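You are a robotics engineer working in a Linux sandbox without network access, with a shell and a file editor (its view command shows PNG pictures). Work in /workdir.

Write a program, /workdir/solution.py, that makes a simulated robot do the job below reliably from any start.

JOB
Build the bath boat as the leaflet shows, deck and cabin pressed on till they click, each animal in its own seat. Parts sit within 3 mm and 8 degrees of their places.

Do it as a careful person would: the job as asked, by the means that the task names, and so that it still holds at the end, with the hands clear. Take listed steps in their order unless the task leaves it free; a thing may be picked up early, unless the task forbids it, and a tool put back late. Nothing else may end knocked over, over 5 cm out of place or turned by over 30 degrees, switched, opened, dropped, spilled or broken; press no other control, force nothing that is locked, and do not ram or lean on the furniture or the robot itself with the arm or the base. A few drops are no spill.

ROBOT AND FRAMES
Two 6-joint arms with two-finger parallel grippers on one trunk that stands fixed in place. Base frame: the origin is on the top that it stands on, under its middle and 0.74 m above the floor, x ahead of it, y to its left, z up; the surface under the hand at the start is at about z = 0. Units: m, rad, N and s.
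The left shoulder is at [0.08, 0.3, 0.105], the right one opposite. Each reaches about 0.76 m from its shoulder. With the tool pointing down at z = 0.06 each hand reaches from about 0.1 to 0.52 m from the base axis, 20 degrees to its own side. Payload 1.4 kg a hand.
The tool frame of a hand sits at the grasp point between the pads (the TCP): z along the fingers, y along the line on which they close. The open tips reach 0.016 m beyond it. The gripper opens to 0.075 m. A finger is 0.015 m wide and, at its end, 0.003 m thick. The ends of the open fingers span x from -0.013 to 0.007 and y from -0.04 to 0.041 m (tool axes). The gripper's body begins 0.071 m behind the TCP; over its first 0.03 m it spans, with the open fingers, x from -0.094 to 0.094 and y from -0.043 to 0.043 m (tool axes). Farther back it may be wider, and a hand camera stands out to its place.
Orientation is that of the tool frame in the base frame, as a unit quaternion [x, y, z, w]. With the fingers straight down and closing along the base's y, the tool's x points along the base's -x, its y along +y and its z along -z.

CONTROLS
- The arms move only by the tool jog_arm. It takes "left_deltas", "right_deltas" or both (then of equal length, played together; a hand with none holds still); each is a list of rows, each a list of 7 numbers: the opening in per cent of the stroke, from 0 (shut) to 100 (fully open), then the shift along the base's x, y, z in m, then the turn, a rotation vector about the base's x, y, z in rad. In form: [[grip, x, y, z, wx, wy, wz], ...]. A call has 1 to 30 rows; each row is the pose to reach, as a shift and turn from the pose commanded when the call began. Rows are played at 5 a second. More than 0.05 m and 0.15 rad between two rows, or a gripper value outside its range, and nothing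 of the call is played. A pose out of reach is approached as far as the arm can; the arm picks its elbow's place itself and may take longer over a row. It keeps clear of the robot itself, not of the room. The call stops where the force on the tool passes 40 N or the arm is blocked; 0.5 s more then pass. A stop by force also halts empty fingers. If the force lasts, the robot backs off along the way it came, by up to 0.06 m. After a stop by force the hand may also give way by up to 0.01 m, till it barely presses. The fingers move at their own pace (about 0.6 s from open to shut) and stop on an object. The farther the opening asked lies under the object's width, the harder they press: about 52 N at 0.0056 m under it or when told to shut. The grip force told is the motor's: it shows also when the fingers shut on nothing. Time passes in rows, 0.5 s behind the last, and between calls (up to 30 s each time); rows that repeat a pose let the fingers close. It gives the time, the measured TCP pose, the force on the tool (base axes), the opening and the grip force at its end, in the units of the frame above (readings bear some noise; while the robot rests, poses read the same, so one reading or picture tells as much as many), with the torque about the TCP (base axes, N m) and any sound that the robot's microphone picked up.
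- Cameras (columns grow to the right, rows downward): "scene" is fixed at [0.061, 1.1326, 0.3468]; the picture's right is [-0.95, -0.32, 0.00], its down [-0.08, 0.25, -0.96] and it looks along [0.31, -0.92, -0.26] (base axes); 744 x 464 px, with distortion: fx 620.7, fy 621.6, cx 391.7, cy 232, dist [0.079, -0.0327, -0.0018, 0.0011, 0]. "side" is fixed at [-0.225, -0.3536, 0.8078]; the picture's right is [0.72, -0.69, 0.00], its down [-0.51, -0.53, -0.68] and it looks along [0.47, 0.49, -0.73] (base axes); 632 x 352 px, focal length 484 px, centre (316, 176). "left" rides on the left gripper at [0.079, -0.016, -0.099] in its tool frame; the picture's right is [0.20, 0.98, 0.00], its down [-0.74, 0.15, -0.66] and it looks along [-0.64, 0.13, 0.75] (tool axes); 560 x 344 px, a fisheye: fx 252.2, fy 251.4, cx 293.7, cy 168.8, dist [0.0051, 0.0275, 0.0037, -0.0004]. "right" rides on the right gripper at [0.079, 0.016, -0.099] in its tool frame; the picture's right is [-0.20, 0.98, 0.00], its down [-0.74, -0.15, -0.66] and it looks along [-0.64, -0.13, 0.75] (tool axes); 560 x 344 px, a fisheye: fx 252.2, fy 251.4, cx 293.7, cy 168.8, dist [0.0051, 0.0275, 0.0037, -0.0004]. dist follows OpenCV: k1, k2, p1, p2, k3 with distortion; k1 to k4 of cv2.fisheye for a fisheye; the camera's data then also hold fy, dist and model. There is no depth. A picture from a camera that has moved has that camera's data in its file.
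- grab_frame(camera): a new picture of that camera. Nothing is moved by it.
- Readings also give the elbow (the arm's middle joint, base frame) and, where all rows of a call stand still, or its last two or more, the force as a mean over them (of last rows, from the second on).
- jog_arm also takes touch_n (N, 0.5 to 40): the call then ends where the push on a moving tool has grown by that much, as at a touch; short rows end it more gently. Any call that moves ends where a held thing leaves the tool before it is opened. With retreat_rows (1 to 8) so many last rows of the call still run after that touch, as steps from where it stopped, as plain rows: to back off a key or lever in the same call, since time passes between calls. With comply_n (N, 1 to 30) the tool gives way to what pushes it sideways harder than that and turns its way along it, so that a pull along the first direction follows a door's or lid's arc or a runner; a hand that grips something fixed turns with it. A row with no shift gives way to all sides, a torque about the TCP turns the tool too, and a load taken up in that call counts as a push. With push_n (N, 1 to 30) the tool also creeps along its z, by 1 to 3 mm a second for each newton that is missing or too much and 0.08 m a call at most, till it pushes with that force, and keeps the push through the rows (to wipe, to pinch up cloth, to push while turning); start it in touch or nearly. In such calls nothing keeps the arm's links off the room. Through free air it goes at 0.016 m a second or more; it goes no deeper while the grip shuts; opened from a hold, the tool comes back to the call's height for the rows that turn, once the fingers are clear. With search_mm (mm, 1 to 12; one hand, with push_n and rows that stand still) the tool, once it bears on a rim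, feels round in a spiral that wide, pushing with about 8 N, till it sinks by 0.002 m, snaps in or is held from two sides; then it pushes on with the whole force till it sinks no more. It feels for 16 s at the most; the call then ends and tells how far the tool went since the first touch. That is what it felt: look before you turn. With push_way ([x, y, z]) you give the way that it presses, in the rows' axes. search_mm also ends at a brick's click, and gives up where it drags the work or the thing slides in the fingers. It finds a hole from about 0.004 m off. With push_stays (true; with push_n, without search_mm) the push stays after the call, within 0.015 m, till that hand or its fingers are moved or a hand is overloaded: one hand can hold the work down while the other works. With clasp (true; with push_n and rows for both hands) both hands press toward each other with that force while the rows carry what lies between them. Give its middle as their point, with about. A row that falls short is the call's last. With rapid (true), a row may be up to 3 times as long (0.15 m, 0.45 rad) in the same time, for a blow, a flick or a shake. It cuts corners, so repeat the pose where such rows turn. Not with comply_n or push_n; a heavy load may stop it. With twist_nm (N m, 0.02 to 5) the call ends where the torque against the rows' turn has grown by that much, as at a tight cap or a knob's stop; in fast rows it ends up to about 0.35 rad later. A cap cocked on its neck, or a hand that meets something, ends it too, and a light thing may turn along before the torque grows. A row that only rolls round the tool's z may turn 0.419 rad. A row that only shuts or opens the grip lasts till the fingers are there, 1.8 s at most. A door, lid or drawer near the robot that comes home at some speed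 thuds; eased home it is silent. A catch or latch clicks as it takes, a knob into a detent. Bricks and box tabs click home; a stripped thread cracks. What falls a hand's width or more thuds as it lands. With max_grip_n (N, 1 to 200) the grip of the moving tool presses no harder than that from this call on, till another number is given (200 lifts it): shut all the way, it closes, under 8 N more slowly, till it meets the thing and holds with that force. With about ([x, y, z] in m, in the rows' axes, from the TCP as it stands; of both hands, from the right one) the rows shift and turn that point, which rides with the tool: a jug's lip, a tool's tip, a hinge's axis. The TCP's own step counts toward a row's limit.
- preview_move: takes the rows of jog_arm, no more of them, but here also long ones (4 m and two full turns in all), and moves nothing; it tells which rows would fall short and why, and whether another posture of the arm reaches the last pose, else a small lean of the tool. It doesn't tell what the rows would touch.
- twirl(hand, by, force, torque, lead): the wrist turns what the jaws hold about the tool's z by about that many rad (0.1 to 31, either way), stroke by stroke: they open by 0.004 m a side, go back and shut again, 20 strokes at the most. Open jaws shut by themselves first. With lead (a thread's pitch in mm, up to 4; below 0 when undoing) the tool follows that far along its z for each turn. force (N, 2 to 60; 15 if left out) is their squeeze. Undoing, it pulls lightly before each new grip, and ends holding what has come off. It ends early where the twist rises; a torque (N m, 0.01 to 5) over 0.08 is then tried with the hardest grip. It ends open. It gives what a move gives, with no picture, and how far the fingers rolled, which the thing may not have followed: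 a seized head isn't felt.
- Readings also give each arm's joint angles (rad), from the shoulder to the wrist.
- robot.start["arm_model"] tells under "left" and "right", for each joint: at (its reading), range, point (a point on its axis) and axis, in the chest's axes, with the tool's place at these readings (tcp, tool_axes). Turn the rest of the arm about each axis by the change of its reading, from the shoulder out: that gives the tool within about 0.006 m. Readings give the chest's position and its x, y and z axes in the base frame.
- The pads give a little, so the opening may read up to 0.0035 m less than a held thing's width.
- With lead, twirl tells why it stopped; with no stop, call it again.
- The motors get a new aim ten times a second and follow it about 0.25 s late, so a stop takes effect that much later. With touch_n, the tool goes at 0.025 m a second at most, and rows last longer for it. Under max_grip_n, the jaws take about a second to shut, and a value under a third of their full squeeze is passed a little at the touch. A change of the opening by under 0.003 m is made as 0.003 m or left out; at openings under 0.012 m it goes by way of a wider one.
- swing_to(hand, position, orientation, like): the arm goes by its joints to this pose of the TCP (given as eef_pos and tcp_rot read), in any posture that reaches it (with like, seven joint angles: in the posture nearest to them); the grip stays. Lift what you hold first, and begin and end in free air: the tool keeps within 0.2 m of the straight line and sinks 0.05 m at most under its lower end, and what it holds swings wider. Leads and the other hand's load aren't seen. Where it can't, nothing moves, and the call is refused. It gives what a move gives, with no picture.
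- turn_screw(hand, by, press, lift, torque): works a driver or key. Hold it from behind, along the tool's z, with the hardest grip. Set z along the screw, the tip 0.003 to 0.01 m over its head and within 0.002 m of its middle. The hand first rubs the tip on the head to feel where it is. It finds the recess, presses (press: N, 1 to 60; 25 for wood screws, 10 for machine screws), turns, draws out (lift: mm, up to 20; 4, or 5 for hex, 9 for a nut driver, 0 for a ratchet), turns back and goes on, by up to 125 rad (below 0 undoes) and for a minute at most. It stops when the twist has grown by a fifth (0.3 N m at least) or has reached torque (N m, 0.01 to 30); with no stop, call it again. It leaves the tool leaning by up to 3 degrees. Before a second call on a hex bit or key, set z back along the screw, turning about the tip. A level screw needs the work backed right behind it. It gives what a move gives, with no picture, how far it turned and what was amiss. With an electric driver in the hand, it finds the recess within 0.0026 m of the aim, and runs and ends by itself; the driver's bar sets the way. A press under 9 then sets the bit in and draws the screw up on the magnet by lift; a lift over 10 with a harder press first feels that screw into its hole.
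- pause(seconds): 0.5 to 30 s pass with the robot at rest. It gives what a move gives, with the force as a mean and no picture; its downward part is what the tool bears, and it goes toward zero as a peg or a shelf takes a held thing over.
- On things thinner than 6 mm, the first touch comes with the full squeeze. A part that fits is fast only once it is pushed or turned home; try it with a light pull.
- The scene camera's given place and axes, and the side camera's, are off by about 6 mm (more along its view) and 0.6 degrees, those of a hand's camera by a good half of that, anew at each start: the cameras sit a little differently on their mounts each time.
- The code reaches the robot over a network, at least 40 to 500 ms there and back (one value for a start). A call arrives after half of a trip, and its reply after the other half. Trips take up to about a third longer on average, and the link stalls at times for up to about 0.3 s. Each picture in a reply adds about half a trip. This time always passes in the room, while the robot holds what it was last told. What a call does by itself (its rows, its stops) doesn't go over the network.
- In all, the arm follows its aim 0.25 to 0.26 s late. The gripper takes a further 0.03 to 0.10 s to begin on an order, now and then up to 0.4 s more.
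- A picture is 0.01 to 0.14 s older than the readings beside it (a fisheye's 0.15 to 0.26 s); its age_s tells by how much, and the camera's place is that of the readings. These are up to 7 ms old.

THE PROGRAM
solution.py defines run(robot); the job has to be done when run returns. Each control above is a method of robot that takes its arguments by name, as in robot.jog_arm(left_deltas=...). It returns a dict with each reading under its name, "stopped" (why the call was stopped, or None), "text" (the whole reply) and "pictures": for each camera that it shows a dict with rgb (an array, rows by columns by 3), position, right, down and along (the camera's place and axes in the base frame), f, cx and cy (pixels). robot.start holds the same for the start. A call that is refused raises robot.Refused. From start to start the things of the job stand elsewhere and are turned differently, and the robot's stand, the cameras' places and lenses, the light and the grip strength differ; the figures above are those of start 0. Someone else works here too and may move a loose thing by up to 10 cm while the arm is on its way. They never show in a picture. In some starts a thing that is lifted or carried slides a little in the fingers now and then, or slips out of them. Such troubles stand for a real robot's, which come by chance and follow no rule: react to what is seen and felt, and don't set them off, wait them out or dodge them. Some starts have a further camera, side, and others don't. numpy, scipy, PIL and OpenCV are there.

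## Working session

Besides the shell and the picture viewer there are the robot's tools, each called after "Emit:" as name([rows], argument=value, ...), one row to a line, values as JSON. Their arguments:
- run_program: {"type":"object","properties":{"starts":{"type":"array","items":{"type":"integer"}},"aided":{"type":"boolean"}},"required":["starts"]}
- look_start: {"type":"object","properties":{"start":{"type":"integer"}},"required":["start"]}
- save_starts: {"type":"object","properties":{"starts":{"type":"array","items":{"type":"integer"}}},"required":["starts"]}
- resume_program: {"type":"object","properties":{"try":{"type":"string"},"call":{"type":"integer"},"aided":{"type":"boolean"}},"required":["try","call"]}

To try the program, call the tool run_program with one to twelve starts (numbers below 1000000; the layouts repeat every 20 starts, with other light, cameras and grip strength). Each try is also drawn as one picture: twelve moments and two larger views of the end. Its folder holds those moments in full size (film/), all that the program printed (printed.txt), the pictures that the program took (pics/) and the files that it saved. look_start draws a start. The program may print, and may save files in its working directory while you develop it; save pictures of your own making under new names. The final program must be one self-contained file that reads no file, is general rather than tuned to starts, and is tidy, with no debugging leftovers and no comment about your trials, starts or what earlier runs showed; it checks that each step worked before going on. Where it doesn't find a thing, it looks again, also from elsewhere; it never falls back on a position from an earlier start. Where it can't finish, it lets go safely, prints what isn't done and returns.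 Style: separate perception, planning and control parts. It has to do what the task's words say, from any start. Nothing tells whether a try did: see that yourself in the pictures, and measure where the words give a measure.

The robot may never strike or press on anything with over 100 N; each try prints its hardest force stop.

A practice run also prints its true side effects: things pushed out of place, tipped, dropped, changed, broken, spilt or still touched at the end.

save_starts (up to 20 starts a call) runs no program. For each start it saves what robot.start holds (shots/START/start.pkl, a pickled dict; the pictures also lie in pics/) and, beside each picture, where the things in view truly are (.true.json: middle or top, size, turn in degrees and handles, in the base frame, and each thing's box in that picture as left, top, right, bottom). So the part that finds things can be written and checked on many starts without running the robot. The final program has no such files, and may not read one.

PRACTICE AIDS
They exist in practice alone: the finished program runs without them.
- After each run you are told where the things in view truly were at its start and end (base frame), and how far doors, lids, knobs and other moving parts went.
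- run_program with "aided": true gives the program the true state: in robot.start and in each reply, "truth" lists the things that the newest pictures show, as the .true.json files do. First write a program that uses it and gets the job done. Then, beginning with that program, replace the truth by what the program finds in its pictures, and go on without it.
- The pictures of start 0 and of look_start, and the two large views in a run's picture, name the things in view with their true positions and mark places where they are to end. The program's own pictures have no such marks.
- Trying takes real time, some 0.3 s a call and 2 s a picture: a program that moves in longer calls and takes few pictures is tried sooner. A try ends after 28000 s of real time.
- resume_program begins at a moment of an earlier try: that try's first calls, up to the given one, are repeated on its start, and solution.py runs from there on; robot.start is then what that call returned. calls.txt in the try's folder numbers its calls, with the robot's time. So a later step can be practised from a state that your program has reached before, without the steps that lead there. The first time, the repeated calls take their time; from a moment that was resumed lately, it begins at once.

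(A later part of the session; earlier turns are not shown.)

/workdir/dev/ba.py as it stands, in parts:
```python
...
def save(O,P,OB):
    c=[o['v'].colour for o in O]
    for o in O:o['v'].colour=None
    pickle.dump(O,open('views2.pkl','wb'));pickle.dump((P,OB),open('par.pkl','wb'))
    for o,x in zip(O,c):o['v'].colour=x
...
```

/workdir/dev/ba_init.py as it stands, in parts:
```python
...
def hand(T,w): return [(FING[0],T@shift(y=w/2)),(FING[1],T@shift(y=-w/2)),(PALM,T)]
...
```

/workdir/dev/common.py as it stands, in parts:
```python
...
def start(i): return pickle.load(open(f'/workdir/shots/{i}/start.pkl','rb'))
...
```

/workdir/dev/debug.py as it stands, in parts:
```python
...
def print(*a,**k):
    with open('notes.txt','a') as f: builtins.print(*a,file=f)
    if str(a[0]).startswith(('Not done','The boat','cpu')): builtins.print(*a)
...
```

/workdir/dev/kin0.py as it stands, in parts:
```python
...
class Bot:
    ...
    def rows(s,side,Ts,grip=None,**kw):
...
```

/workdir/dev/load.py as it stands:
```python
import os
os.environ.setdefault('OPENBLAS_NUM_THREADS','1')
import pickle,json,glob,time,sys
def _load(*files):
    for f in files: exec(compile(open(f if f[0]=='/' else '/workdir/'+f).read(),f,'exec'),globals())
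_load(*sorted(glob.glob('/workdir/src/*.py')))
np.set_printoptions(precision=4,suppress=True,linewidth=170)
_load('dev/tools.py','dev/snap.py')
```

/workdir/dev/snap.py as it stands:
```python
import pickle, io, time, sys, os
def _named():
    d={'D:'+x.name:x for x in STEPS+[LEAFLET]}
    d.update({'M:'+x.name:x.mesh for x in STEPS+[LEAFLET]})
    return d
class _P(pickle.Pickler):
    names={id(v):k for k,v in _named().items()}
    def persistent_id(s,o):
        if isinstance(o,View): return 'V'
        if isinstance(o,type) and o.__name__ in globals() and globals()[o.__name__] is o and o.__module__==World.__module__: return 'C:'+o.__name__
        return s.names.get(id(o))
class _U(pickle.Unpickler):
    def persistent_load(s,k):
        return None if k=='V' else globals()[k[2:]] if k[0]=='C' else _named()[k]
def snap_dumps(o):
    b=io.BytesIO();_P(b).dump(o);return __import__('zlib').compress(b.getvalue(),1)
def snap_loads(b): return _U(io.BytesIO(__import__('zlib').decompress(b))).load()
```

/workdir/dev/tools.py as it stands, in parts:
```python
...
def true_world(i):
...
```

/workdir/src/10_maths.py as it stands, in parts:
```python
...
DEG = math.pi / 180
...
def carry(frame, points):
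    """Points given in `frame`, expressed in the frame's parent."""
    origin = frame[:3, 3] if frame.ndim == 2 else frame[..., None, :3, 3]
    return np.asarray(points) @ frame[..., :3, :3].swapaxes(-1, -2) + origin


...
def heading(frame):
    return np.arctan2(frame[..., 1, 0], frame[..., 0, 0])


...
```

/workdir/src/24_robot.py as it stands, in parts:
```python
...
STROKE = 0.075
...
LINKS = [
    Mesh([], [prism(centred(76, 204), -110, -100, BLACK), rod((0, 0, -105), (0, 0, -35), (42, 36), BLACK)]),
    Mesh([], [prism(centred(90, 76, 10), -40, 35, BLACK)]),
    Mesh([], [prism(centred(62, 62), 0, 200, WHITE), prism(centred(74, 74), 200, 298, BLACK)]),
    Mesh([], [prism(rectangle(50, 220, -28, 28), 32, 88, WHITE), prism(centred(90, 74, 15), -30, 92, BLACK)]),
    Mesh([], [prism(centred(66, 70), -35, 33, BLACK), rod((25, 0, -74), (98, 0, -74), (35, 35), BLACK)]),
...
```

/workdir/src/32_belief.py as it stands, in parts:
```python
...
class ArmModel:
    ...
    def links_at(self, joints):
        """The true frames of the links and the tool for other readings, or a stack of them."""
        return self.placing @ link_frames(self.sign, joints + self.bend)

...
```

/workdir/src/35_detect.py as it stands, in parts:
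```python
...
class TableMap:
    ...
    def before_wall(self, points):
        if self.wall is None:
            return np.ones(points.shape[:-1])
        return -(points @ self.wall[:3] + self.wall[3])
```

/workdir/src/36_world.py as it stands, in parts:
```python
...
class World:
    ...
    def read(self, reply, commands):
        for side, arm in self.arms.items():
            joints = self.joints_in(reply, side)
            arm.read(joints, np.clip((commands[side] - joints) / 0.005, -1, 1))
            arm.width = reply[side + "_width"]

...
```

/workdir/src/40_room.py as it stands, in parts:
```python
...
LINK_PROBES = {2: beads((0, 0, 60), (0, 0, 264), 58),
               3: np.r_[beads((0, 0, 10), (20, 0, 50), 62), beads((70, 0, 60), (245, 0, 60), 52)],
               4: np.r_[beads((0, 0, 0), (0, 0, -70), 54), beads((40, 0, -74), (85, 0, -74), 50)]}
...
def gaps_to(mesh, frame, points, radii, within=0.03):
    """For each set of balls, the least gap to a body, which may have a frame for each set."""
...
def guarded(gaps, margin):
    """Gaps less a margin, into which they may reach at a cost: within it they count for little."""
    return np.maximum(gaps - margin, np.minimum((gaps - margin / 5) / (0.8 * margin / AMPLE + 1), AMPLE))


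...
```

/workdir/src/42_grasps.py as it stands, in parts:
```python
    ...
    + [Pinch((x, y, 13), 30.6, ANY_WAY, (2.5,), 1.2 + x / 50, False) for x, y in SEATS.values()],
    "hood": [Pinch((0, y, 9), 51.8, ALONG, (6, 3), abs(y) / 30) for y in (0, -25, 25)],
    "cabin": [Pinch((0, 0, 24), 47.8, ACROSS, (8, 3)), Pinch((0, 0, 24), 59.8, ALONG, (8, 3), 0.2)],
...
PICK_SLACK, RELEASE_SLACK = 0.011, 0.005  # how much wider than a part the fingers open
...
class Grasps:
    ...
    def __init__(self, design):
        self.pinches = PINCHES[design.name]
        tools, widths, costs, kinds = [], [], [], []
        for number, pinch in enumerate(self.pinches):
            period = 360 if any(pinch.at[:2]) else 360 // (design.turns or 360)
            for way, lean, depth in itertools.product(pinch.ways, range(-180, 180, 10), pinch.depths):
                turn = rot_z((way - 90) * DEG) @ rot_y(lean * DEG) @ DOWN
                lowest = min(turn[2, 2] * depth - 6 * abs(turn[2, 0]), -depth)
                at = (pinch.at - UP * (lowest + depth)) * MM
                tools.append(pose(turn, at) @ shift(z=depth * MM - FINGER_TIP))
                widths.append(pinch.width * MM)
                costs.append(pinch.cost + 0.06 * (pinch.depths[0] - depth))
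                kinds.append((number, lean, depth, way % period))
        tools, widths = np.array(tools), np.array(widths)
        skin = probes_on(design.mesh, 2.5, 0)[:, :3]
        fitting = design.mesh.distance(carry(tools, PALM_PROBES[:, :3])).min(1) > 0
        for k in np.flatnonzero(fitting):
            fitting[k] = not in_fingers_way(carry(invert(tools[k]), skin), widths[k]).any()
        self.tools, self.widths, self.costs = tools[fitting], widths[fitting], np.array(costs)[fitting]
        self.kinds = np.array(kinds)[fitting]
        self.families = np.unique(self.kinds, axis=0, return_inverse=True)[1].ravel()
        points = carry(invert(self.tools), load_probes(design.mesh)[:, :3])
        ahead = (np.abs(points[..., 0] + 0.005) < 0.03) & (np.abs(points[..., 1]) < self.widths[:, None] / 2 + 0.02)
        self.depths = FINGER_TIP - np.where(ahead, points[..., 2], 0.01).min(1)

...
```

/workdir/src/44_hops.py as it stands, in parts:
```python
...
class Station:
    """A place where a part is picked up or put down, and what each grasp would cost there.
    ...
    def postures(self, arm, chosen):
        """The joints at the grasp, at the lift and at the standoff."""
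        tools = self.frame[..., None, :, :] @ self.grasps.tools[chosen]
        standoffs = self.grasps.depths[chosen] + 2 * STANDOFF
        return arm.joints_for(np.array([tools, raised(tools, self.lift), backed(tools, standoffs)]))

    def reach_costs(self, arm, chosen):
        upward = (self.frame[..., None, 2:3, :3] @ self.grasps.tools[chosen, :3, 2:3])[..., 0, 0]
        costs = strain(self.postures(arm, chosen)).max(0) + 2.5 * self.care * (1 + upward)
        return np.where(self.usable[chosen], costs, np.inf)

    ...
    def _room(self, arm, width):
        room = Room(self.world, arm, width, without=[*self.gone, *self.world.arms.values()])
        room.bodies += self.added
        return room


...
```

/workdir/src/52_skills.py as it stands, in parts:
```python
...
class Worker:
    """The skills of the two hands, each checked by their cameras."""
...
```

View /workdir/runs/016_start11/pics/000_side.png

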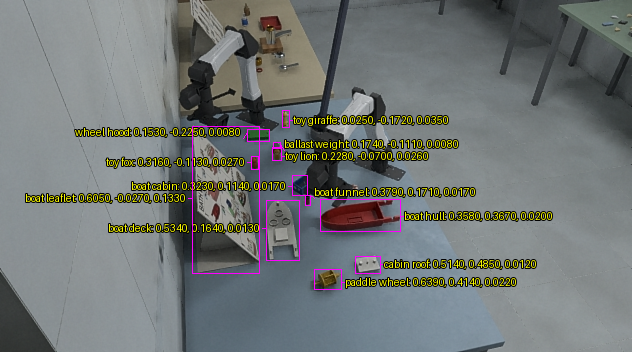

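View /workdir/runs/017_start1/pics/000_side.png

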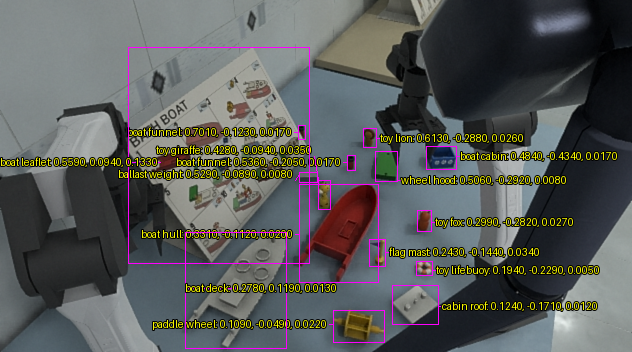

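View /workdir/runs/017_start1/pics/000_scene.png

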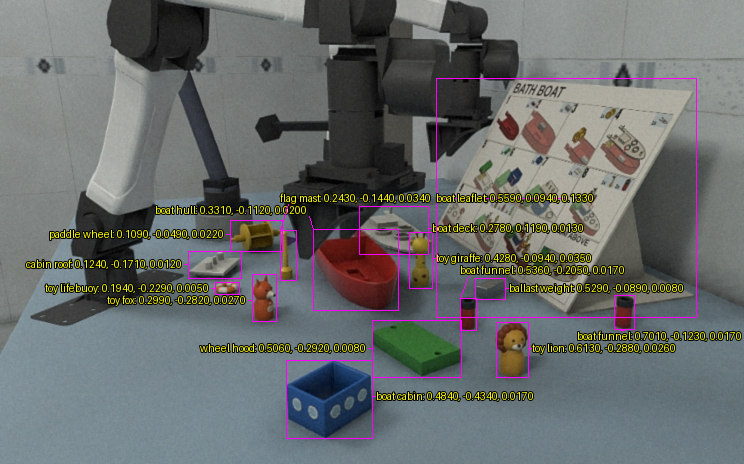

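```bash
cd /workdir/dev; cat ../src/24_robot.py; cat > t29.py <<'E'
from load import *
import load;load.note=lambda *a:0
def detail(w,p,arm):
    st=Station(w,p,p.frame);g=st.grasps;al=np.arange(len(g.tools));rc=st.reach_costs(arm,al)
    ok=np.flatnonzero(np.isfinite(rc));rows=[]
    names={id(t.mesh):t.name for t in w.things}
    for k in ok:
        po=st.postures(arm,np.array([k]))[:,0]
        room=st._room(arm,min(g.widths[k]+PICK_SLACK,STROKE))
        out=[]
        for q,nm in zip(po,'gls'):
            links=arm.links_at(q[None]);hand=carry(links[:,6],room.hand[:,:3])
            sets={'hand':(hand,room.hand[:,3])}
            for j,pr in LINK_PROBES.items(): sets['L%d'%j]=(carry(links[:,j],pr[:,:3]),pr[:,3])
            for sn,(pts,rad) in sets.items():
                for mesh,frame,margin in room.bodies:
                    out.append((gaps_to(mesh,frame,pts,rad,0.06)[0],nm,sn,names.get(id(mesh),'robot'),margin))
                out.append((np.min(w.table.before_wall(pts)-rad),nm,sn,'wall',0.02))
            front=room.hand[:,2]>-0.13
            for j in range(4): out.append((gaps_to(LINKS[j],links[:,j],hand[:,front],room.hand[front,3])[0],nm,'hand','self%d'%j,0))
        out.sort(key=lambda o:guarded(o[0],o[4]))
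        rows.append((guarded(out[0][0],out[0][4]),g.kinds[k],round(rc[k],1),po[0].round(2),['%.0f %s %s %s'%(o[0]*1000,*o[1:4]) for o in out[:3]]))
    for r in sorted(rows,key=lambda r:-r[0])[:8]: print(*r[1:])
if __name__=='__main__':
    w=true_world(1);detail(w,w.parts['fore funnel'],w.arms['right'])
    w=true_world(11);print(w.table.wall);detail(w,w.parts['hood'],w.arms['right']);print();detail(w,w.parts['hood'],w.arms['left'])
E
python3 t29.py
```

```text
# ======================================================================================
# Models: the robot
# ======================================================================================

SIDES = {"left": 1, "right": -1}
UPPER_ARM, FOREARM, ELBOW_RISE, WRIST_DROP = 0.264, 0.245, 0.06, 0.074
WRIST_TO_TOOL = np.array([0.044, 0, 0.1663])
JOINT_LOW = np.array([-2.583, -1.535, 0.035, -1.535, 0.035, -2.059])
JOINT_HIGH = np.array([3.019, 2.059, 3.054, 1.535, 3.106, 2.059])
SAFE_LOW = np.array([-2.5, -1.0, 0.55, -1.43, 0.4, -1.95])
SAFE_HIGH = np.array([2.5, 1.95, 2.85, 1.47, 2.75, 1.95])
STROKE = 0.075
FINGER_TIP = 0.0157

FINGER_SECTIONS = [  # z, front and back x, inner and outer y at the front, inner y at the back
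    (-56.7, 4.8, -80, 3.8, 25.3, 3.8), (-50.2, 4.8, -65.7, 3.2, 25.1, 3.8),
    (-11.2, 6.7, -29.2, 0.7, 7.1, 0.6), (15.7, 6.1, -5.5, -0.1, 2.7, -0.2)]


def finger_mesh(sign):
    return Mesh([loft([[(back, sign * heel, z), (front, sign * inner, z), (front, sign * outer, z),
                        (back, sign * (heel + outer) / 2, z)]
                       for z, front, back, inner, outer, heel in FINGER_SECTIONS], BLACK)])


FINGERS = [finger_mesh(sign) for sign in BOTH]
PALM = Mesh([], [prism(rectangle(-94, 4, -64, 64), -84, -54, BLACK),
                 rod((-44, 0, -84), (-44, 0, -195), (31, 31), BLACK)])
HAND_SPACE = Mesh([], [prism(rectangle(-94, 100, -64, 64), -125, -50, BLACK), *PALM.vague,
                       prism(rectangle(-65, 8, -64, 64), -50, 16, BLACK)])
LINKS = [
    Mesh([], [prism(centred(76, 204), -110, -100, BLACK), rod((0, 0, -105), (0, 0, -35), (42, 36), BLACK)]),
    Mesh([], [prism(centred(90, 76, 10), -40, 35, BLACK)]),
    Mesh([], [prism(centred(62, 62), 0, 200, WHITE), prism(centred(74, 74), 200, 298, BLACK)]),
    Mesh([], [prism(rectangle(50, 220, -28, 28), 32, 88, WHITE), prism(centred(90, 74, 15), -30, 92, BLACK)]),
    Mesh([], [prism(centred(66, 70), -35, 33, BLACK), rod((25, 0, -74), (98, 0, -74), (35, 35), BLACK)]),
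]
SHOULDER_SPACE = Mesh([], [*LINKS[0].vague, rod((0, 0, -40), (0, 0, 130), (75, 90), BLACK, 12)])
POST = Mesh([], [rod((0, 0, 0), (0, 0, 45), (52, 52), WHITE), rod((0, 0, 45), (0, 0, 100), (42, 30), BLACK),
                 rod((0, 0, 80), (-175, 0, 560), (22, 22), BLACK)])


@functools.lru_cache(8)
def gripper_mesh(width):
    return Mesh([placed(mesh.solids[0], np.eye(3), (0, sign * width / 2 / MM, 0))
                 for mesh, sign in zip(FINGERS, BOTH)])


def foot_of(sign):
    return shift(0.06, 0.3 * sign, 0.105)


def link_frames(sign, q):
    """The frames of an ideal arm's foot, five links and tool, stacked on the third-last axis."""
    q = np.moveaxis(np.asarray(q), -1, 0)
    steps = [pose(rot_z(-sign * q[0])), pose(rot_y(q[1]), (0.02, 0, 0)),
             pose(rot_y(q[2] - np.pi / 2), (0, 0, UPPER_ARM)),
             pose(rot_y(q[3] - np.pi / 2), (FOREARM, 0, ELBOW_RISE)),
             pose(rot_x(sign * (q[4] - np.pi / 2)), (0, 0, -WRIST_DROP)),
             pose(rot_z(sign * q[5])) @ pose(DOWN) @ pose(None, WRIST_TO_TOOL)]
    foot = np.broadcast_to(foot_of(sign), steps[0].shape)
    return np.stack(list(itertools.accumulate(steps, np.matmul, initial=foot)), -3)


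def ideal_tool(sign, q):
    return link_frames(sign, q)[..., 6, :, :]


def ideal_joints(sign, tool):
    """The joints that take an ideal arm's tool to a pose; NaN where it is too far."""
    wrist = tool[..., :3, 3] - tool[..., :3, :3] @ WRIST_TO_TOOL - foot_of(sign)[:3, 3]
    bearing = np.arctan2(wrist[..., 1], wrist[..., 0])
    turn = rot_z(-bearing) @ tool[..., :3, :3] @ DOWN
    pitch = np.arctan2(turn[..., 0, 2], turn[..., 2, 2])
    out = norm(wrist[..., :2]) - 0.02 + WRIST_DROP * np.sin(pitch)
    up = wrist[..., 2] + WRIST_DROP * np.cos(pitch)
    lower_arm = math.hypot(FOREARM, ELBOW_RISE)
    cosine = (out ** 2 + up ** 2 - UPPER_ARM ** 2 - lower_arm ** 2) / (2 * UPPER_ARM * lower_arm)
    bend = np.arccos(np.where(np.abs(cosine) < 1, cosine, np.nan))
    shoulder = np.arctan2(out, up) - np.arctan2(lower_arm * np.sin(bend),
                                                UPPER_ARM + lower_arm * cosine)
    elbow = bend + math.atan2(ELBOW_RISE, FOREARM)
    return np.stack([-sign * bearing, shoulder, elbow, wrap(pitch + np.pi - shoulder - elbow),
                     np.pi / 2 - sign * np.arcsin(np.clip(turn[..., 1, 2], -1, 1)),
                     sign * np.arctan2(turn[..., 1, 0], turn[..., 1, 1])], -1)


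def joint_twists(sign, frames):
    """How each joint moves and turns the tool: a 6 x 6 matrix with a column for each."""
    axes = np.array([-sign * frames[1, :3, 2], frames[2, :3, 1], frames[3, :3, 1],
                     frames[4, :3, 1], sign * frames[5, :3, 0], -sign * frames[6, :3, 2]])
    pivots = frames[[1, 2, 3, 4, 5, 5], :3, 3]
    return np.c_[np.cross(axes, frames[6, :3, 3] - pivots), axes].T


def gravity_torques(sign, q):
    """The torque (N m) that the arm's own weight puts on each joint."""
    frames = link_frames(sign, q)
    twists, tool = joint_twists(sign, frames), frames[6, :3, 3]
    shoulder, elbow, forearm_end, wrist = frames[2:6, :3, 3]
    loads = [((shoulder + elbow) / 2, 1.4), ((elbow + forearm_end) / 2, 1.0),
             ((forearm_end + wrist) / 2, 0.45), (wrist, 0.4), (carry(frames[6], (-0.03, 0, -0.1)), 0.8)]
    torques = np.zeros(6)
    for last, (centre, mass) in enumerate(loads, 2):
        weight = -9.81 * mass * UP
        torques[:last] += (np.r_[weight, np.cross(centre - tool, weight)] @ twists)[:last]
    return torques


[  0 -50   5   0] 1.7 [ 0.19  1.11  0.65  0.53  1.17 -0.35] ['10 g hand leaflet', '17 l hand leaflet', '26 s hand leaflet']
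[  1 -50   5   0] 1.4 [ 0.19  1.11  0.71  0.48  1.17 -0.35] ['4 g hand leaflet', '10 l hand leaflet', '27 s hand leaflet']
[  0 -50   5   0] 1.0 [ 0.24  1.01  0.86  0.37  1.4  -0.14] ['-3 g hand leaflet', '3 l hand leaflet', '18 s hand leaflet']
[  0 -50  10   0] 1.3 [0.33 1.09 0.73 0.45 1.87 0.27] ['-7 g hand leaflet', '-7 l hand leaflet', '-1 s hand leaflet']
[  0 -50   5   0] 1.2 [0.34 1.06 0.76 0.45 1.88 0.27] ['-7 g hand leaflet', '-7 l hand leaflet', '-1 s hand leaflet']
[  0 -50  10   0] 1.0 [0.29 1.02 0.86 0.35 1.64 0.06] ['-7 g hand leaflet', '-7 l hand leaflet', '8 s hand leaflet']
[  0 -50   5   0] 0.9 [0.29 1.   0.89 0.34 1.64 0.07] ['-7 g hand leaflet', '-7 l hand leaflet', '8 s hand leaflet']
[  0 -50  10   0] 1.0 [ 0.24  1.04  0.83  0.37  1.4  -0.14] ['-7 g hand leaflet', '-3 l hand leaflet', '18 s hand leaflet']
[ 0.7071 -0.7071  0.     -0.5569]
[  2  30   3 180] 0.4 [-0.25 -0.01  2.49  1.06  1.26  0.59] ['-0 s L4 wall', '22 g L4 wall', '22 l L4 wall']
[  2  30   6 180] 0.4 [-0.24 -0.01  2.5   1.04  1.26  0.6 ] ['-0 s L4 wall', '4 g hand self1', '23 g L4 wall']
[  2  20   3 180] 0.2 [-0.15 -0.21  2.54  1.03  1.34  0.72] ['-2 g hand self1', '-2 l hand self1', '8 s hand self1']
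[  2  20   6 180] 0.2 [-0.15 -0.2   2.55  1.01  1.34  0.73] ['-3 g hand self1', '-3 l hand self1', '8 s hand self1']
[1 0 6 0] 0.1 [ 1.25 -0.5   2.61  0.98  1.56 -0.99] ['-6 g hand giraffe', '-6 g hand self1', '-6 l hand self1']
[1 0 3 0] 0.1 [ 1.25 -0.5   2.6   1.    1.56 -0.99] ['-6 g hand self1', '-6 l hand self1', '-6 s hand self1']
[  0 -20   6   0] 0.7 [ 0.55 -0.6   2.63  1.11  1.22 -1.69] ['-7 g hand self1', '-7 l hand self1', '-7 s hand self1']
[  0 -20   3   0] 0.7 [ 0.54 -0.6   2.62  1.13  1.22 -1.7 ] ['-7 g hand self1', '-7 l hand self1', '-7 s hand self1']

[  1 -50   3 180] 1.0 [1.56 0.48 1.8  0.05 2.05 0.47] ['-22 l L4 robot', '-21 g L4 robot', '-7 g hand robot']
[  1 -50   6 180] 1.0 [1.56 0.5  1.8  0.04 2.04 0.47] ['-23 l L4 robot', '-22 g L4 robot', '-7 g hand robot']
[  0 -50   3   0] 1.0 [1.53 0.55 1.7  0.07 2.02 0.44] ['-36 l L4 robot', '-35 g L4 robot', '-7 g hand robot']
[  0 -50   6   0] 1.0 [1.53 0.56 1.69 0.06 2.02 0.44] ['-37 l L4 robot', '-36 g L4 robot', '-7 g hand robot']
[  0 -40   3   0] 0.6 [1.49 0.63 1.46 0.38 1.92 0.48] ['-44 g L4 robot', '-44 l L4 robot', '-16 s L4 robot']
[  0 -30   3   0] 0.4 [1.46 0.76 1.17 0.69 1.82 0.5 ] ['-44 l L4 robot', '-43 g L4 robot', '-27 s L4 robot']
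[  1 -30   3 180] 0.4 [1.49 0.67 1.33 0.64 1.83 0.52] ['-44 l L4 robot', '-43 g L4 robot', '-22 s L4 robot']
[  2 -40   3 180] 0.6 [1.47 0.72 1.33 0.43 1.91 0.45] ['-44 g L4 robot', '-44 l L4 robot', '-19 s L4 robot']
```

```bash
cd /workdir/dev; cat ../src/22_shapes.py; cat > t30.py <<'E'
from t29 import *
import load
src=open('/workdir/src/42_grasps.py').read().replace('range(-180, 180, 10)','range(-180, 180, 5)').replace('for y in (0, -25, 25)]','for y in (0, -25, 25,-35,35)]')
exec(src,load.__dict__)
w=true_world(11);detail(w,w.parts['hood'],w.arms['right'])
w=true_world(1);detail(w,w.parts['fore funnel'],w.arms['right'])
E
python3 t30.py
```

```text
# ======================================================================================
# Models: the toy's parts, in mm; x points to the bow and z = 0 is a part's underside
# ======================================================================================

SEATS = {"lion": (64.1, 0), "giraffe": (22.1, 21.5), "fox": (22.1, -21.5)}
BOTH = (1, -1)


def hull_mesh():
    rim = mirrored([(-79, 45.5), (25, 45.5), (48, 44.2), (68, 41.6), (88, 36.6), (107, 28.5),
                    (122, 18.5), (132.1, 7.2)])
    keel = rim * [0.94, 0.84]
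    keel[[0, -1], 0] = -71.7
    floor = inset(keel + (rim - keel) * 0.1, 2.5)
    cheek = [(-132.5, 19.4), (-78, 19.4), (-78, 40), (-101.6, 40), (-104, 35.9), (-104, 26.7),
             (-111.1, 26.7), (-111.1, 35.9), (-113.5, 40), (-132.5, 40)]
    return Mesh([loft([at_height(keel, 0), at_height(rim, 40), at_height(inset(rim, 2.5), 40),
                       at_height(floor, 4.1)], RED),
                 hollow(centred(50, 24.5, 9.1), centred(45, 19.5, 9.1), 4.1, 10, RED)]
                + [upended(prism(cheek, s * 37.5, s * 44.5, RED)) for s in BOTH])


def deck_mesh():
    side = [(25, 45.9), (48, 44.6), (68, 42), (88, 37.1), (107, 29.1), (122, 19.4), (132.9, 7.1)]
    seat = [(15.3, 9.3), (15.3, 16), (12.6, 16), (12.6, 9.3)]
    return Mesh([prism(mirrored([(-78.9, 34.1), (-133, 34.1), (-133, 45.8)] + side), 5, 9.3, WHITE),
                 prism(centred(51.6, 39.4, -38.2), 9.3, 19.2, WHITE),
                 lathe([(4.8, 9.3), (4.8, 25.3)], WHITE, (107, 0, 0), 16)]
                + [lathe([(2.9, 9.3), (2.9, 23.2)], WHITE, (-107.1, s * 40, 0), 12) for s in BOTH]
                + [lathe(seat, WHITE, (x, y, 0), 24, True) for x, y in SEATS.values()],
                vague=[prism(inset(mirrored([(-78.9, 45.8)] + side), 5), 0, 5, WHITE)])


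def ballast_mesh():
    outline = centred(43.2, 17)
    return Mesh([loft([at_height(outline, 0), at_height(outline, 15.8)], np.array([[MIRROR, MIRROR, STEEL]]).T)])


def wheel_mesh():
    half = [(2.9, 44.6), (2.9, 36.8), (5.9, 36.8), (5.9, 21), (22.8, 21), (22.8, 18)]
    ends = [lathe([(r, s * y) for r, y in half], YELLOW, sides=28) for s in BOTH]
    paddles = lathe([(20, -18), (20, 18)], YELLOW)
    return Mesh([upended(end, (0, 0, 22.5)) for end in ends], [upended(paddles, (0, 0, 22.5))])


def hood_mesh():
    return Mesh([prism(centred(51.8, 91.9), 0, 15.6, GREEN)])


def cabin_mesh():
    holes = [((x, s * 23, 19.6), (x, s * 24.2, 19.6)) for x in (-17, 0, 17) for s in BOTH]
    holes += [((s * 29, y, 19.6), (s * 30.2, y, 19.6)) for y in (-10, 10) for s in BOTH]
    return Mesh([hollow(centred(59.8, 47.8), centred(53.6, 41.6), 0, 33.4, BLUE)]
                + [rod(*ends, (5.9, 5.9), GLASS, 12) for ends in holes])


def roof_mesh():
    return Mesh([prism(centred(67.8, 53.6), 6.6, 10.8, WHITE)]
                + [lathe([(r, 10.8), (r, 23.2)], WHITE, (x, 0, 0), 16)
                   for x, r in ((-22.1, 4.8), (0, 2.8), (22.1, 4.8))],
                vague=[prism(centred(53, 41), 0, 6.6, WHITE)])


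def funnel_mesh():
    profile = [(8.75, 0), (8.75, 25.9), (9.25, 25.9), (9.25, 34), (5.2, 34), (5.2, 0)]
    return Mesh([lathe(profile, np.array([[RED] + [BLACK] * 4 + [RED]]).T, sides=24, tube=True)])


def mast_mesh():
    return Mesh([lathe([(8.8, 0), (8.8, 13.5), (3.4, 18.4), (3.4, 66)], YELLOW),
                 ball((0, 0, 67.9), 4.5, YELLOW, 12),
                 upended(prism([(0, 46.9), (0, 64.9), (-24.8, 55.8)], -0.7, 0.7, PURPLE))])


def lifebuoy_mesh():
    stripes = np.where(np.arange(24) // 3 % 2, WHITE, ORANGE)
    return Mesh([placed(torus(10.8, 5, stripes), np.eye(3), (0, 0, 5))])


def animal(paint, neck, head, eye):
    return [lathe([(11.8, 0), (11.8, 19.5)] + neck, paint, sides=24),
            ball((0, 0, head), 12.05, paint)] + [ball(np.multiply(eye, (1, s, 1)), 1.4, BLACK, 6)
                                                 for s in BOTH]


def lion_mesh():
    return Mesh(animal(OCHRE, [(7.75, 26.5)], 35.7, (10.5, 4.9, 39.6))
                + [ball((10, 0, 32.7), (3.5, 5, 3.8), WHITE, 10), ball((13.2, 0, 34.8), 1.7, BLACK, 6),
                   placed(torus(12.5, 5, BROWN, 16, 8), rot_y(np.pi / 2), (-2, 0, 35.7))])


def fox_mesh():
    return Mesh(animal(ORANGE, [(7.75, 26.5)], 35.7, (10.5, 4.9, 39.6))
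                + [rod((8, 0, 33.3), (17.9, 0, 32.9), (6.9, 1.2), WHITE, 10),
                   ball((18.4, 0, 32.9), 1.6, BLACK, 6), ball((10, 0, 13.2), (2.2, 5.5, 4), WHITE, 10)]
                + [rod((0, s * 6.9, 44.8), (0, s * 8.9, 54.6), (3, 0.3), ORANGE) for s in BOTH])


def giraffe_mesh():
    solids = animal(LEMON, [(7.35, 27), (5.5, 50.6)], 57.6, (10.5, 4.9, 61.5))
    solids.append(ball((10, 0, 53.6), (7.2, 6.9, 5.5), WHITE, 10))
    for s in BOTH:
        solids += [ball((-0.9, s * 13.1, 63.7), (1.5, 3.5, 2), LEMON, 8),
                   rod((0, s * 3.5, 62), (0, s * 4.4, 72), (1.3, 1.8), BROWN, 6)]
    return Mesh(solids)


def leaflet_mesh():
    """The leaflet faces -x; it leans back on a stand."""
    board = [(-96.5, 0), (-93, 0), (59.5, 263), (56, 265)]
    return Mesh([upended(prism(board, -210, 210, PRINT))], spacing=6,
                vague=[upended(prism([(-90, 0), (96.5, 0), (96.5, 3), (-90, 3)], -210, 210, WHITE)),
                       upended(prism([(-90, 0), (50, 0), (0, 155)], -150, 150, WHITE))])


[  4  20   3 180] 0.2 [-0.19 -0.17  2.51  1.03  1.35  0.68] ['21 s L4 wall', '5 g hand self1', '5 l hand self1']
[  4  20   6 180] 0.2 [-0.19 -0.17  2.52  1.01  1.35  0.69] ['21 s L4 wall', '4 g hand self1', '4 l hand self1']
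[  2  25   3 180] 0.3 [-0.21 -0.11  2.51  1.04  1.3   0.66] ['1 g hand self1', '1 l hand self1', '14 s L4 wall']
[  4  15   6 180] 0.1 [-0.14 -0.26  2.55  1.    1.39  0.76] ['1 g hand self1', '1 l hand self1', '8 s hand self1']
[  4  15   3 180] 0.1 [-0.14 -0.26  2.54  1.02  1.39  0.75] ['1 g hand self1', '1 l hand self1', '8 s hand self1']
[  4  25   3 180] 0.3 [-0.24 -0.08  2.48  1.04  1.31  0.62] ['6 s L4 wall', '22 g L4 wall', '22 l L4 wall']
[  4  25   6 180] 0.3 [-0.24 -0.07  2.5   1.03  1.31  0.63] ['5 s L4 wall', '23 g L4 wall', '23 l L4 wall']
[  2  25   6 180] 0.3 [-0.2  -0.11  2.52  1.02  1.3   0.66] ['0 g hand self1', '1 l hand self1', '14 s L4 wall']
[  0 -55   5   0] 1.1 [ 0.18  1.01  0.92  0.29  1.14 -0.33] ['16 g hand leaflet', '19 l hand leaflet', '26 s hand leaflet']
[  0 -55  10   0] 1.1 [ 0.18  1.03  0.89  0.29  1.14 -0.32] ['12 g hand leaflet', '15 l hand leaflet', '26 s hand leaflet']
[  0 -50   5   0] 1.7 [ 0.19  1.11  0.65  0.53  1.17 -0.35] ['10 g hand leaflet', '17 l hand leaflet', '26 s hand leaflet']
[  1 -50   5   0] 1.4 [ 0.19  1.11  0.71  0.48  1.17 -0.35] ['4 g hand leaflet', '10 l hand leaflet', '27 s hand leaflet']
[  0 -55   5   0] 1.1 [ 0.23  0.93  1.07  0.15  1.39 -0.13] ['-1 s hand fore funnel', '6 g hand leaflet', '10 l hand leaflet']
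[  0 -50   5   0] 1.0 [ 0.24  1.01  0.86  0.37  1.4  -0.14] ['-3 g hand leaflet', '3 l hand leaflet', '18 s hand leaflet']
[  0 -55  10   0] 1.8 [0.39 1.13 0.67 0.47 2.14 0.47] ['-7 g hand leaflet', '-7 l hand leaflet', '-7 s hand leaflet']
[  0 -55   5   0] 1.7 [0.39 1.11 0.7  0.47 2.14 0.48] ['-7 g hand leaflet', '-7 l hand leaflet', '-7 s hand leaflet']
```

```bash
cd /workdir; cat src/34_fit.py; ls shots/10/pics; python3 - <<'E'
import json,glob
for i in range(20):
    o=[]
    for f in sorted(glob.glob(f'/workdir/shots/{i}/pics/*.true.json')):
        d=json.load(open(f)); d=d if isinstance(d,list) else d.get('things',d)
        for t in (d if isinstance(d,list) else d.values()):
            if 'leaflet' in str(t.get('name','')): o.append((f.split('_')[-1][:-10],t.get('box')))
    print(i,o)
E
```

```text
# ======================================================================================
# Perception: fitting a model to a picture
# ======================================================================================

RANDOM = np.random.default_rng(0)


class Backdrop:
    """What the bodies that are already known hide or account for in a view."""

    STRIDE = 3

    def __init__(self, view, bodies):
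        self.view = view
        columns, rows = (np.arange(1, n + 1, self.STRIDE) for n in (view.width, view.height))
        self.pixels = np.minimum(np.stack(np.meshgrid(columns, rows), -1),
                                 (view.width - 1, view.height - 1))
        self.rays = view.rays(self.pixels) @ view.pose[:3, :3].T
        self.depth = np.where(view.shows(self.pixels), np.inf, 0)
        self.taken = np.zeros(self.depth.shape, bool)
        self.add(bodies)

    def add(self, bodies):
        depth, paint, _ = (a.reshape(self.depth.shape) for a in cast_scene(
            bodies, self.view.pose[:3, 3], self.rays.reshape(-1, 3)))
        self.depth = np.minimum(self.depth, depth)
        self.taken |= np.isfinite(depth)
        for each in np.unique(paint[np.isfinite(depth)]):
            alike = self.view.gains(each, self.pixels) > 0
            self.taken |= ndimage.binary_dilation(paint == each, iterations=2) & alike

    def locate(self, points):
        """For points in the camera's frame: pixel, cell, and whether nothing hides them."""
        pixels = np.clip(self.view.project(points) + 0.5, 0, self.pixels[-1, -1]).astype(np.intp)
        cell = pixels[..., 1] // self.STRIDE, pixels[..., 0] // self.STRIDE
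        return pixels, cell, (self.depth[cell] > norm(points) - 4 * MM) & (points[..., 2] > 0)

    def shows(self, points):
        return self.locate(carry(invert(self.view.pose), points))[2]

    def table_votes(self, points):
        """1 for each point that shows the table's colour, -1 for another, 0 if it is hidden."""
        pixels, cell, shown = self.locate(carry(invert(self.view.pose), points))
        return np.sign(self.view.gains(TABLE, pixels)) * (shown & ~self.taken[cell])

    def scores(self, mesh, frames, unseen=0.0):
        """How many more pixels speak for each pose of a mesh than against it."""
        in_camera = invert(self.view.pose) @ frames
        points, paints, area = mesh.looks_from(invert(in_camera)[:, :3, 3])
        points = carry(in_camera, points)
        pixels, cell, shown = self.locate(points)
        gain = self.view.gains(paints, pixels)
        gain = np.where(self.taken[cell], np.minimum(gain, 0), gain)
        area = area[:, None] * (self.view.focal[0] / norm(points)) ** 2
        own = np.mean((np.where(shown, gain, unseen) * area)[:, :INNER_POINTS], 1)
        spill = np.mean((np.where(shown, np.maximum(gain, 0), 0) * area)[:, INNER_POINTS:], 1)
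        return own - 0.8 * spill


def anneal(score, starts, noise, rounds=9, crowd=160):
    """Climb from poses to the best-scoring ones, by random steps that shrink."""
    frames, scores = starts, score(starts)
    for scale in 0.68 ** np.arange(rounds):
        best = np.argsort(-scores)[:max(3, round(24 * scale))]
        frames, scores = frames[best], scores[best]
        steps = scale * RANDOM.standard_normal((crowd, 6)) * (RANDOM.random((crowd, 6)) < 0.7)
        tried = nudge(frames[np.arange(crowd) % len(frames)], steps @ noise)
        frames, scores = np.concatenate([frames, tried]), np.r_[scores, score(tried)]
    return frames[np.argmax(scores)], scores.max()


def sighting(view, others, mesh, frame):
    """A mesh's sample points in a view: pixels, paints, which of them show, and its size in pixels."""
    eye = view.pose[:3, 3]
    points, paints, area = mesh.looks_from(carry(invert(frame), eye))
    points = carry(frame, points)
    pixels, distance = view.pixels(points), norm(points - eye)
    shown = view.shows(pixels)
    if shown.any():
        _, met, owner = cast_scene([(mesh, frame)] + others, eye, unit(points - eye))
        shown[:INNER_POINTS] &= owner[:INNER_POINTS] == 0
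        shown[INNER_POINTS:] &= owner[INNER_POINTS:] < 0
        paints = np.where(owner == 0, met, paints)
    size = area * np.mean((shown * (view.focal[0] / distance) ** 2)[:INNER_POINTS])
    return (pixels + 0.5).astype(np.intp), paints, shown, size


def blur(view, mesh, frame, prior):
    """A view's scale (px/m) at a mesh, and by how many pixels the mesh's outline may be off."""
    scale = view.focal[0] / max(norm(carry(frame, mesh.middle) - view.pose[:3, 3]), 0.1)
    return scale, scale * math.sqrt(np.trace(prior[:3, :3]) / 2 + np.trace(prior[3:, 3:]) * mesh.radius ** 2 / 3)


def align(view, others, bodies, prior):
    """The common move, within the prior of the first, that lays bodies on their colours in a view."""
    backdrop, start = Backdrop(view, others), bodies[0][1]
    sharpness, noise = np.linalg.inv(prior + spread(0.2, 0.1)), root(prior)
    sizes = [sighting(view, [], *body)[3] + 100 for body in bodies]

    def score(frames):
        steps, moves = difference(frames, start), frames @ invert(start)
        return (sum(backdrop.scores(mesh, moves @ frame) / size for (mesh, frame), size in zip(bodies, sizes))
                - 0.01 * np.sum(steps @ sharpness * steps, 1))

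    starts = nudge(start, 1.4 * RANDOM.standard_normal((500, 6)) @ noise)
    return anneal(score, starts, 0.6 * noise)[0] @ invert(start)


class Fit:
    """The pose at which a view shows a mesh, given a prior pose and covariance and other bodies."""

    def __init__(self, view, others, mesh, frame, prior, guess=None, reaches=None):
        self.view, self.others, self.mesh, self.start, self.prior = view, others, mesh, frame, prior
        self.frame = frame if guess is None else guess
        self.scale, off = blur(view, mesh, frame, prior)
        if guess is None and off > 3:
            self.frame = align(view, others, [(mesh, frame)], prior) @ frame
        for reach in reaches or ((5, 3, 2) if off > 1.5 else (3.5, 2)):
            self._follow_edges(reach)
        self._judge()

    def _follow_edges(self, reach):
        edges = Edges(self.view, self.others + [(self.mesh, self.frame)], len(self.others), reach)
        to_camera, axes = invert(self.view.pose), self.view.pose[:3, :3]
        error = math.hypot(0.3, 0.15 * MM * self.scale)
        for tolerance in np.geomspace(0.6 * reach, 0.7, 5):
            residuals, weights, slopes, _ = edges.pull(to_camera @ self.frame, tolerance)
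            slopes = slopes @ axes.T
            rows = np.c_[slopes, np.cross(edges.points @ self.frame[:3, :3].T, slopes)]
            weights = weights / (1 + weights.sum() / 60) / error ** 2
            self.information = rows.T * weights @ rows
            self.pull = (rows.T @ (weights * residuals)
                         + self.information @ difference(self.frame, self.start))
            self.step = self.prior @ np.linalg.solve(np.eye(6) + self.information @ self.prior, self.pull)
            self.frame = nudge(self.start, self.step)
        self.edges = edges
        self.outline, self.support = 4 * edges.weights.sum(), edges.support(to_camera @ self.frame)

    def _judge(self):
        pixels, paints, shown, self.size = sighting(self.view, self.others, self.mesh, self.frame)
        self.shown = shown[:INNER_POINTS].mean()
        inner, outer = (np.flatnonzero(shown & ((np.arange(len(shown)) < INNER_POINTS) == on))
                        for on in (True, False))
        self.fill = self.view.gains(paints[inner], pixels[inner]).sum() / max(len(inner), 1)
        self.on_table = np.sum(self.view.gains(TABLE, pixels[outer]) > 0) / max(len(outer), 1)
        self.merit = self.size * (self.fill + self.support - 0.5)
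        self.surprise = self.step @ np.linalg.solve(self.prior + spread(0.1, 0.05), self.step)

    @property
    def good(self):
        return self.support > 0.28 and self.fill > 0.1 and self.surprise < 30

    @property
    def plain(self):
        """Whether the mesh should be plain to see, were it there."""
        return self.shown > 0.6 and self.size > 250 and self.scale * MM > 0.55

    @property
    def weight(self):
        """How much this sighting counts towards believing in a thing."""
        return (min(self.scale * MM / 0.7, 1.3) * self.shown * np.clip(5 * self.support - 1.2, 0, 1.2)
                * np.clip(2.5 * self.on_table - 1, 0.2, 1))

    def painted(self):
        """The sum, over all pixels that the mesh covers, of how well they match its paints."""
        corners = self.view.pixels(carry(self.frame, self.mesh.corners))
        low, high = corners.min(0).astype(int), corners.max(0).astype(int) + 2
        stride = max(1, round(math.sqrt(np.prod(high - low)) / 60))
        pixels = np.mgrid[low[0]:high[0]:stride, low[1]:high[1]:stride].reshape(2, -1).T
        pixels = pixels[self.view.shows(pixels)]
        _, paint, owner = cast_scene([(self.mesh, self.frame)] + self.others, self.view.pose[:3, 3],
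                                     self.view.rays(pixels) @ self.view.pose[:3, :3].T)
        return self.view.gains(paint[owner == 0], pixels[owner == 0]).sum() * stride ** 2

    def evidence(self, prior):
        """The log likelihood, but for a constant, of what was seen under another prior."""
        information, pull = self.measurement()
        mixed = np.eye(6) + information @ prior
        return (pull @ prior @ np.linalg.solve(mixed, pull) - np.linalg.slogdet(mixed)[1]) / 2

    def measurement(self):
        """Information and pull, no surer than the models are exact."""
        floor = spread(0.12, 0.15 * MM / self.mesh.radius / DEG + 0.04)
        if self.mesh is LEAFLET.mesh:
            floor = spread(25, 4)
        elif STEEL in self.mesh.main_paints:
            floor = 9 * floor + 6 * np.linalg.inv(self.information + np.linalg.inv(spread(5, 10)))
        trust = np.clip((self.support - 0.2) / 0.25, 0.2, 1) ** 2 / max(self.surprise / 10, 1)
        damping = trust * np.linalg.inv(np.eye(6) + self.information @ floor)
        return damping @ self.information, damping @ self.pull

000_left.json
000_left.png
000_left.true.json
000_right.json
000_right.png
000_right.true.json
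000_scene.json
000_scene.png
000_scene.true.json
000_side.json
000_side.png
000_side.true.json
0 [('left', [61, 181, 456, 423]), ('right', [514, 150, 596, 279]), ('scene', [4, 100, 296, 353]), ('side', [293, 0, 466, 135])]
1 [('left', [45, 97, 287, 436]), ('right', [409, 14, 585, 420]), ('scene', [436, 78, 696, 317]), ('side', [128, 47, 309, 263])]
2 [('left', [-5, 64, 179, 416]), ('right', [307, 98, 558, 442]), ('scene', [381, 105, 564, 271]), ('side', [408, 75, 534, 271])]
3 [('left', [-1, 35, 195, 447]), ('right', [337, 100, 554, 417]), ('scene', [336, 91, 550, 276]), ('side', [400, 22, 525, 206])]
4 [('left', [0, 28, 187, 422]), ('right', [341, 126, 569, 440]), ('scene', [436, 87, 657, 310]), ('side', [311, 73, 409, 198])]
5 [('left', [-1, 32, 191, 422]), ('right', [336, 142, 574, 442]), ('scene', [373, 125, 547, 272]), ('side', [153, 82, 292, 233])]
6 [('left', [-2, 43, 166, 389]), ('right', [296, 109, 519, 416]), ('scene', [378, 149, 528, 279]), ('side', [358, 0, 536, 231])]
7 [('left', [-4, 60, 170, 410]), ('right', [294, 130, 536, 425]), ('scene', [433, 76, 600, 255]), ('side', [124, 99, 246, 303])]
8 [('left', [8, -19, 188, 428]), ('right', [339, 119, 564, 463]), ('scene', [192, 133, 386, 280]), ('side', [303, 28, 434, 179])]
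9 [('left', [-9, 154, 14, 210]), ('right', [-1, 20, 309, 466]), ('scene', [170, 115, 347, 286]), ('side', [124, 18, 300, 191])]
10 []
11 [('left', [1, 23, 179, 424]), ('right', [337, 114, 551, 415]), ('scene', [420, 64, 637, 265]), ('side', [192, 126, 259, 273])]
12 [('left', [-1, 42, 151, 388]), ('right', [252, 119, 511, 432]), ('scene', [36, 93, 206, 358]), ('side', [333, 26, 472, 195])]
13 [('left', [30, 179, 407, 426]), ('right', [479, 149, 596, 350]), ('scene', [149, 127, 330, 297]), ('side', [449, 62, 590, 285])]
14 [('left', [-3, 151, 384, 432]), ('right', [447, 156, 597, 399]), ('scene', [334, 62, 552, 270]), ('side', [150, 39, 272, 198])]
15 [('left', [-9, 122, 297, 437]), ('right', [407, 102, 595, 422]), ('scene', [285, 166, 418, 276]), ('side', [162, 24, 312, 184])]
16 [('left', [-6, 78, 203, 463]), ('right', [324, 117, 547, 427]), ('scene', [454, 18, 695, 268]), ('side', [185, 91, 273, 206])]
17 [('left', [-4, 59, 172, 429]), ('right', [292, 131, 509, 410]), ('scene', [412, 106, 641, 307]), ('side', [352, 0, 518, 184])]
18 [('left', [-8, 115, 312, 437]), ('right', [407, 114, 595, 445]), ('scene', [383, 138, 561, 287]), ('side', [316, 71, 427, 180])]
19 [('left', [-9, 158, 337, 450]), ('right', [425, 158, 597, 431]), ('scene', [158, 140, 348, 293]), ('side', [370, 158, 590, 345])]
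```

```bash
cd /workdir/dev; python3 - <<'E'
from PIL import Image
ims=[Image.open(f'/workdir/shots/10/pics/000_{n}.png') for n in ('scene','side','left','right')]
W=Image.new('RGB',(1400,830))
W.paste(ims[0],(0,0));W.paste(ims[1],(750,0));W.paste(ims[2],(0,475));W.paste(ims[3],(750,475));W.save('v/a.png')
E
python3 - <<'E'
import sys;sys.path.insert(0,'/workdir/dev')
from load import *
s=pickle.load(open('/workdir/shots/10/start.pkl','rb'))
wk=Worker(type('R',(),{'start':s})());w=wk.world
print(w.leaflet.found,w.leaflet.frame[:3,3],heading(w.leaflet.frame)/DEG,w.table.wall)
print({k:np.round(v['position'],2) for k,v in s['pictures'].items()})
E
```

```text
True [ 0.6284 -0.2084 -0.    ] -1.0048457984729025 [ 0.9986 -0.0524  0.     -0.7935]
{'scene': array([-0.36, -0.92,  0.46]), 'right': array([ 0.11, -0.61,  0.22]), 'left': array([0.32, 0.28, 0.21]), 'side': array([-0.21,  0.8 ,  0.89])}
```

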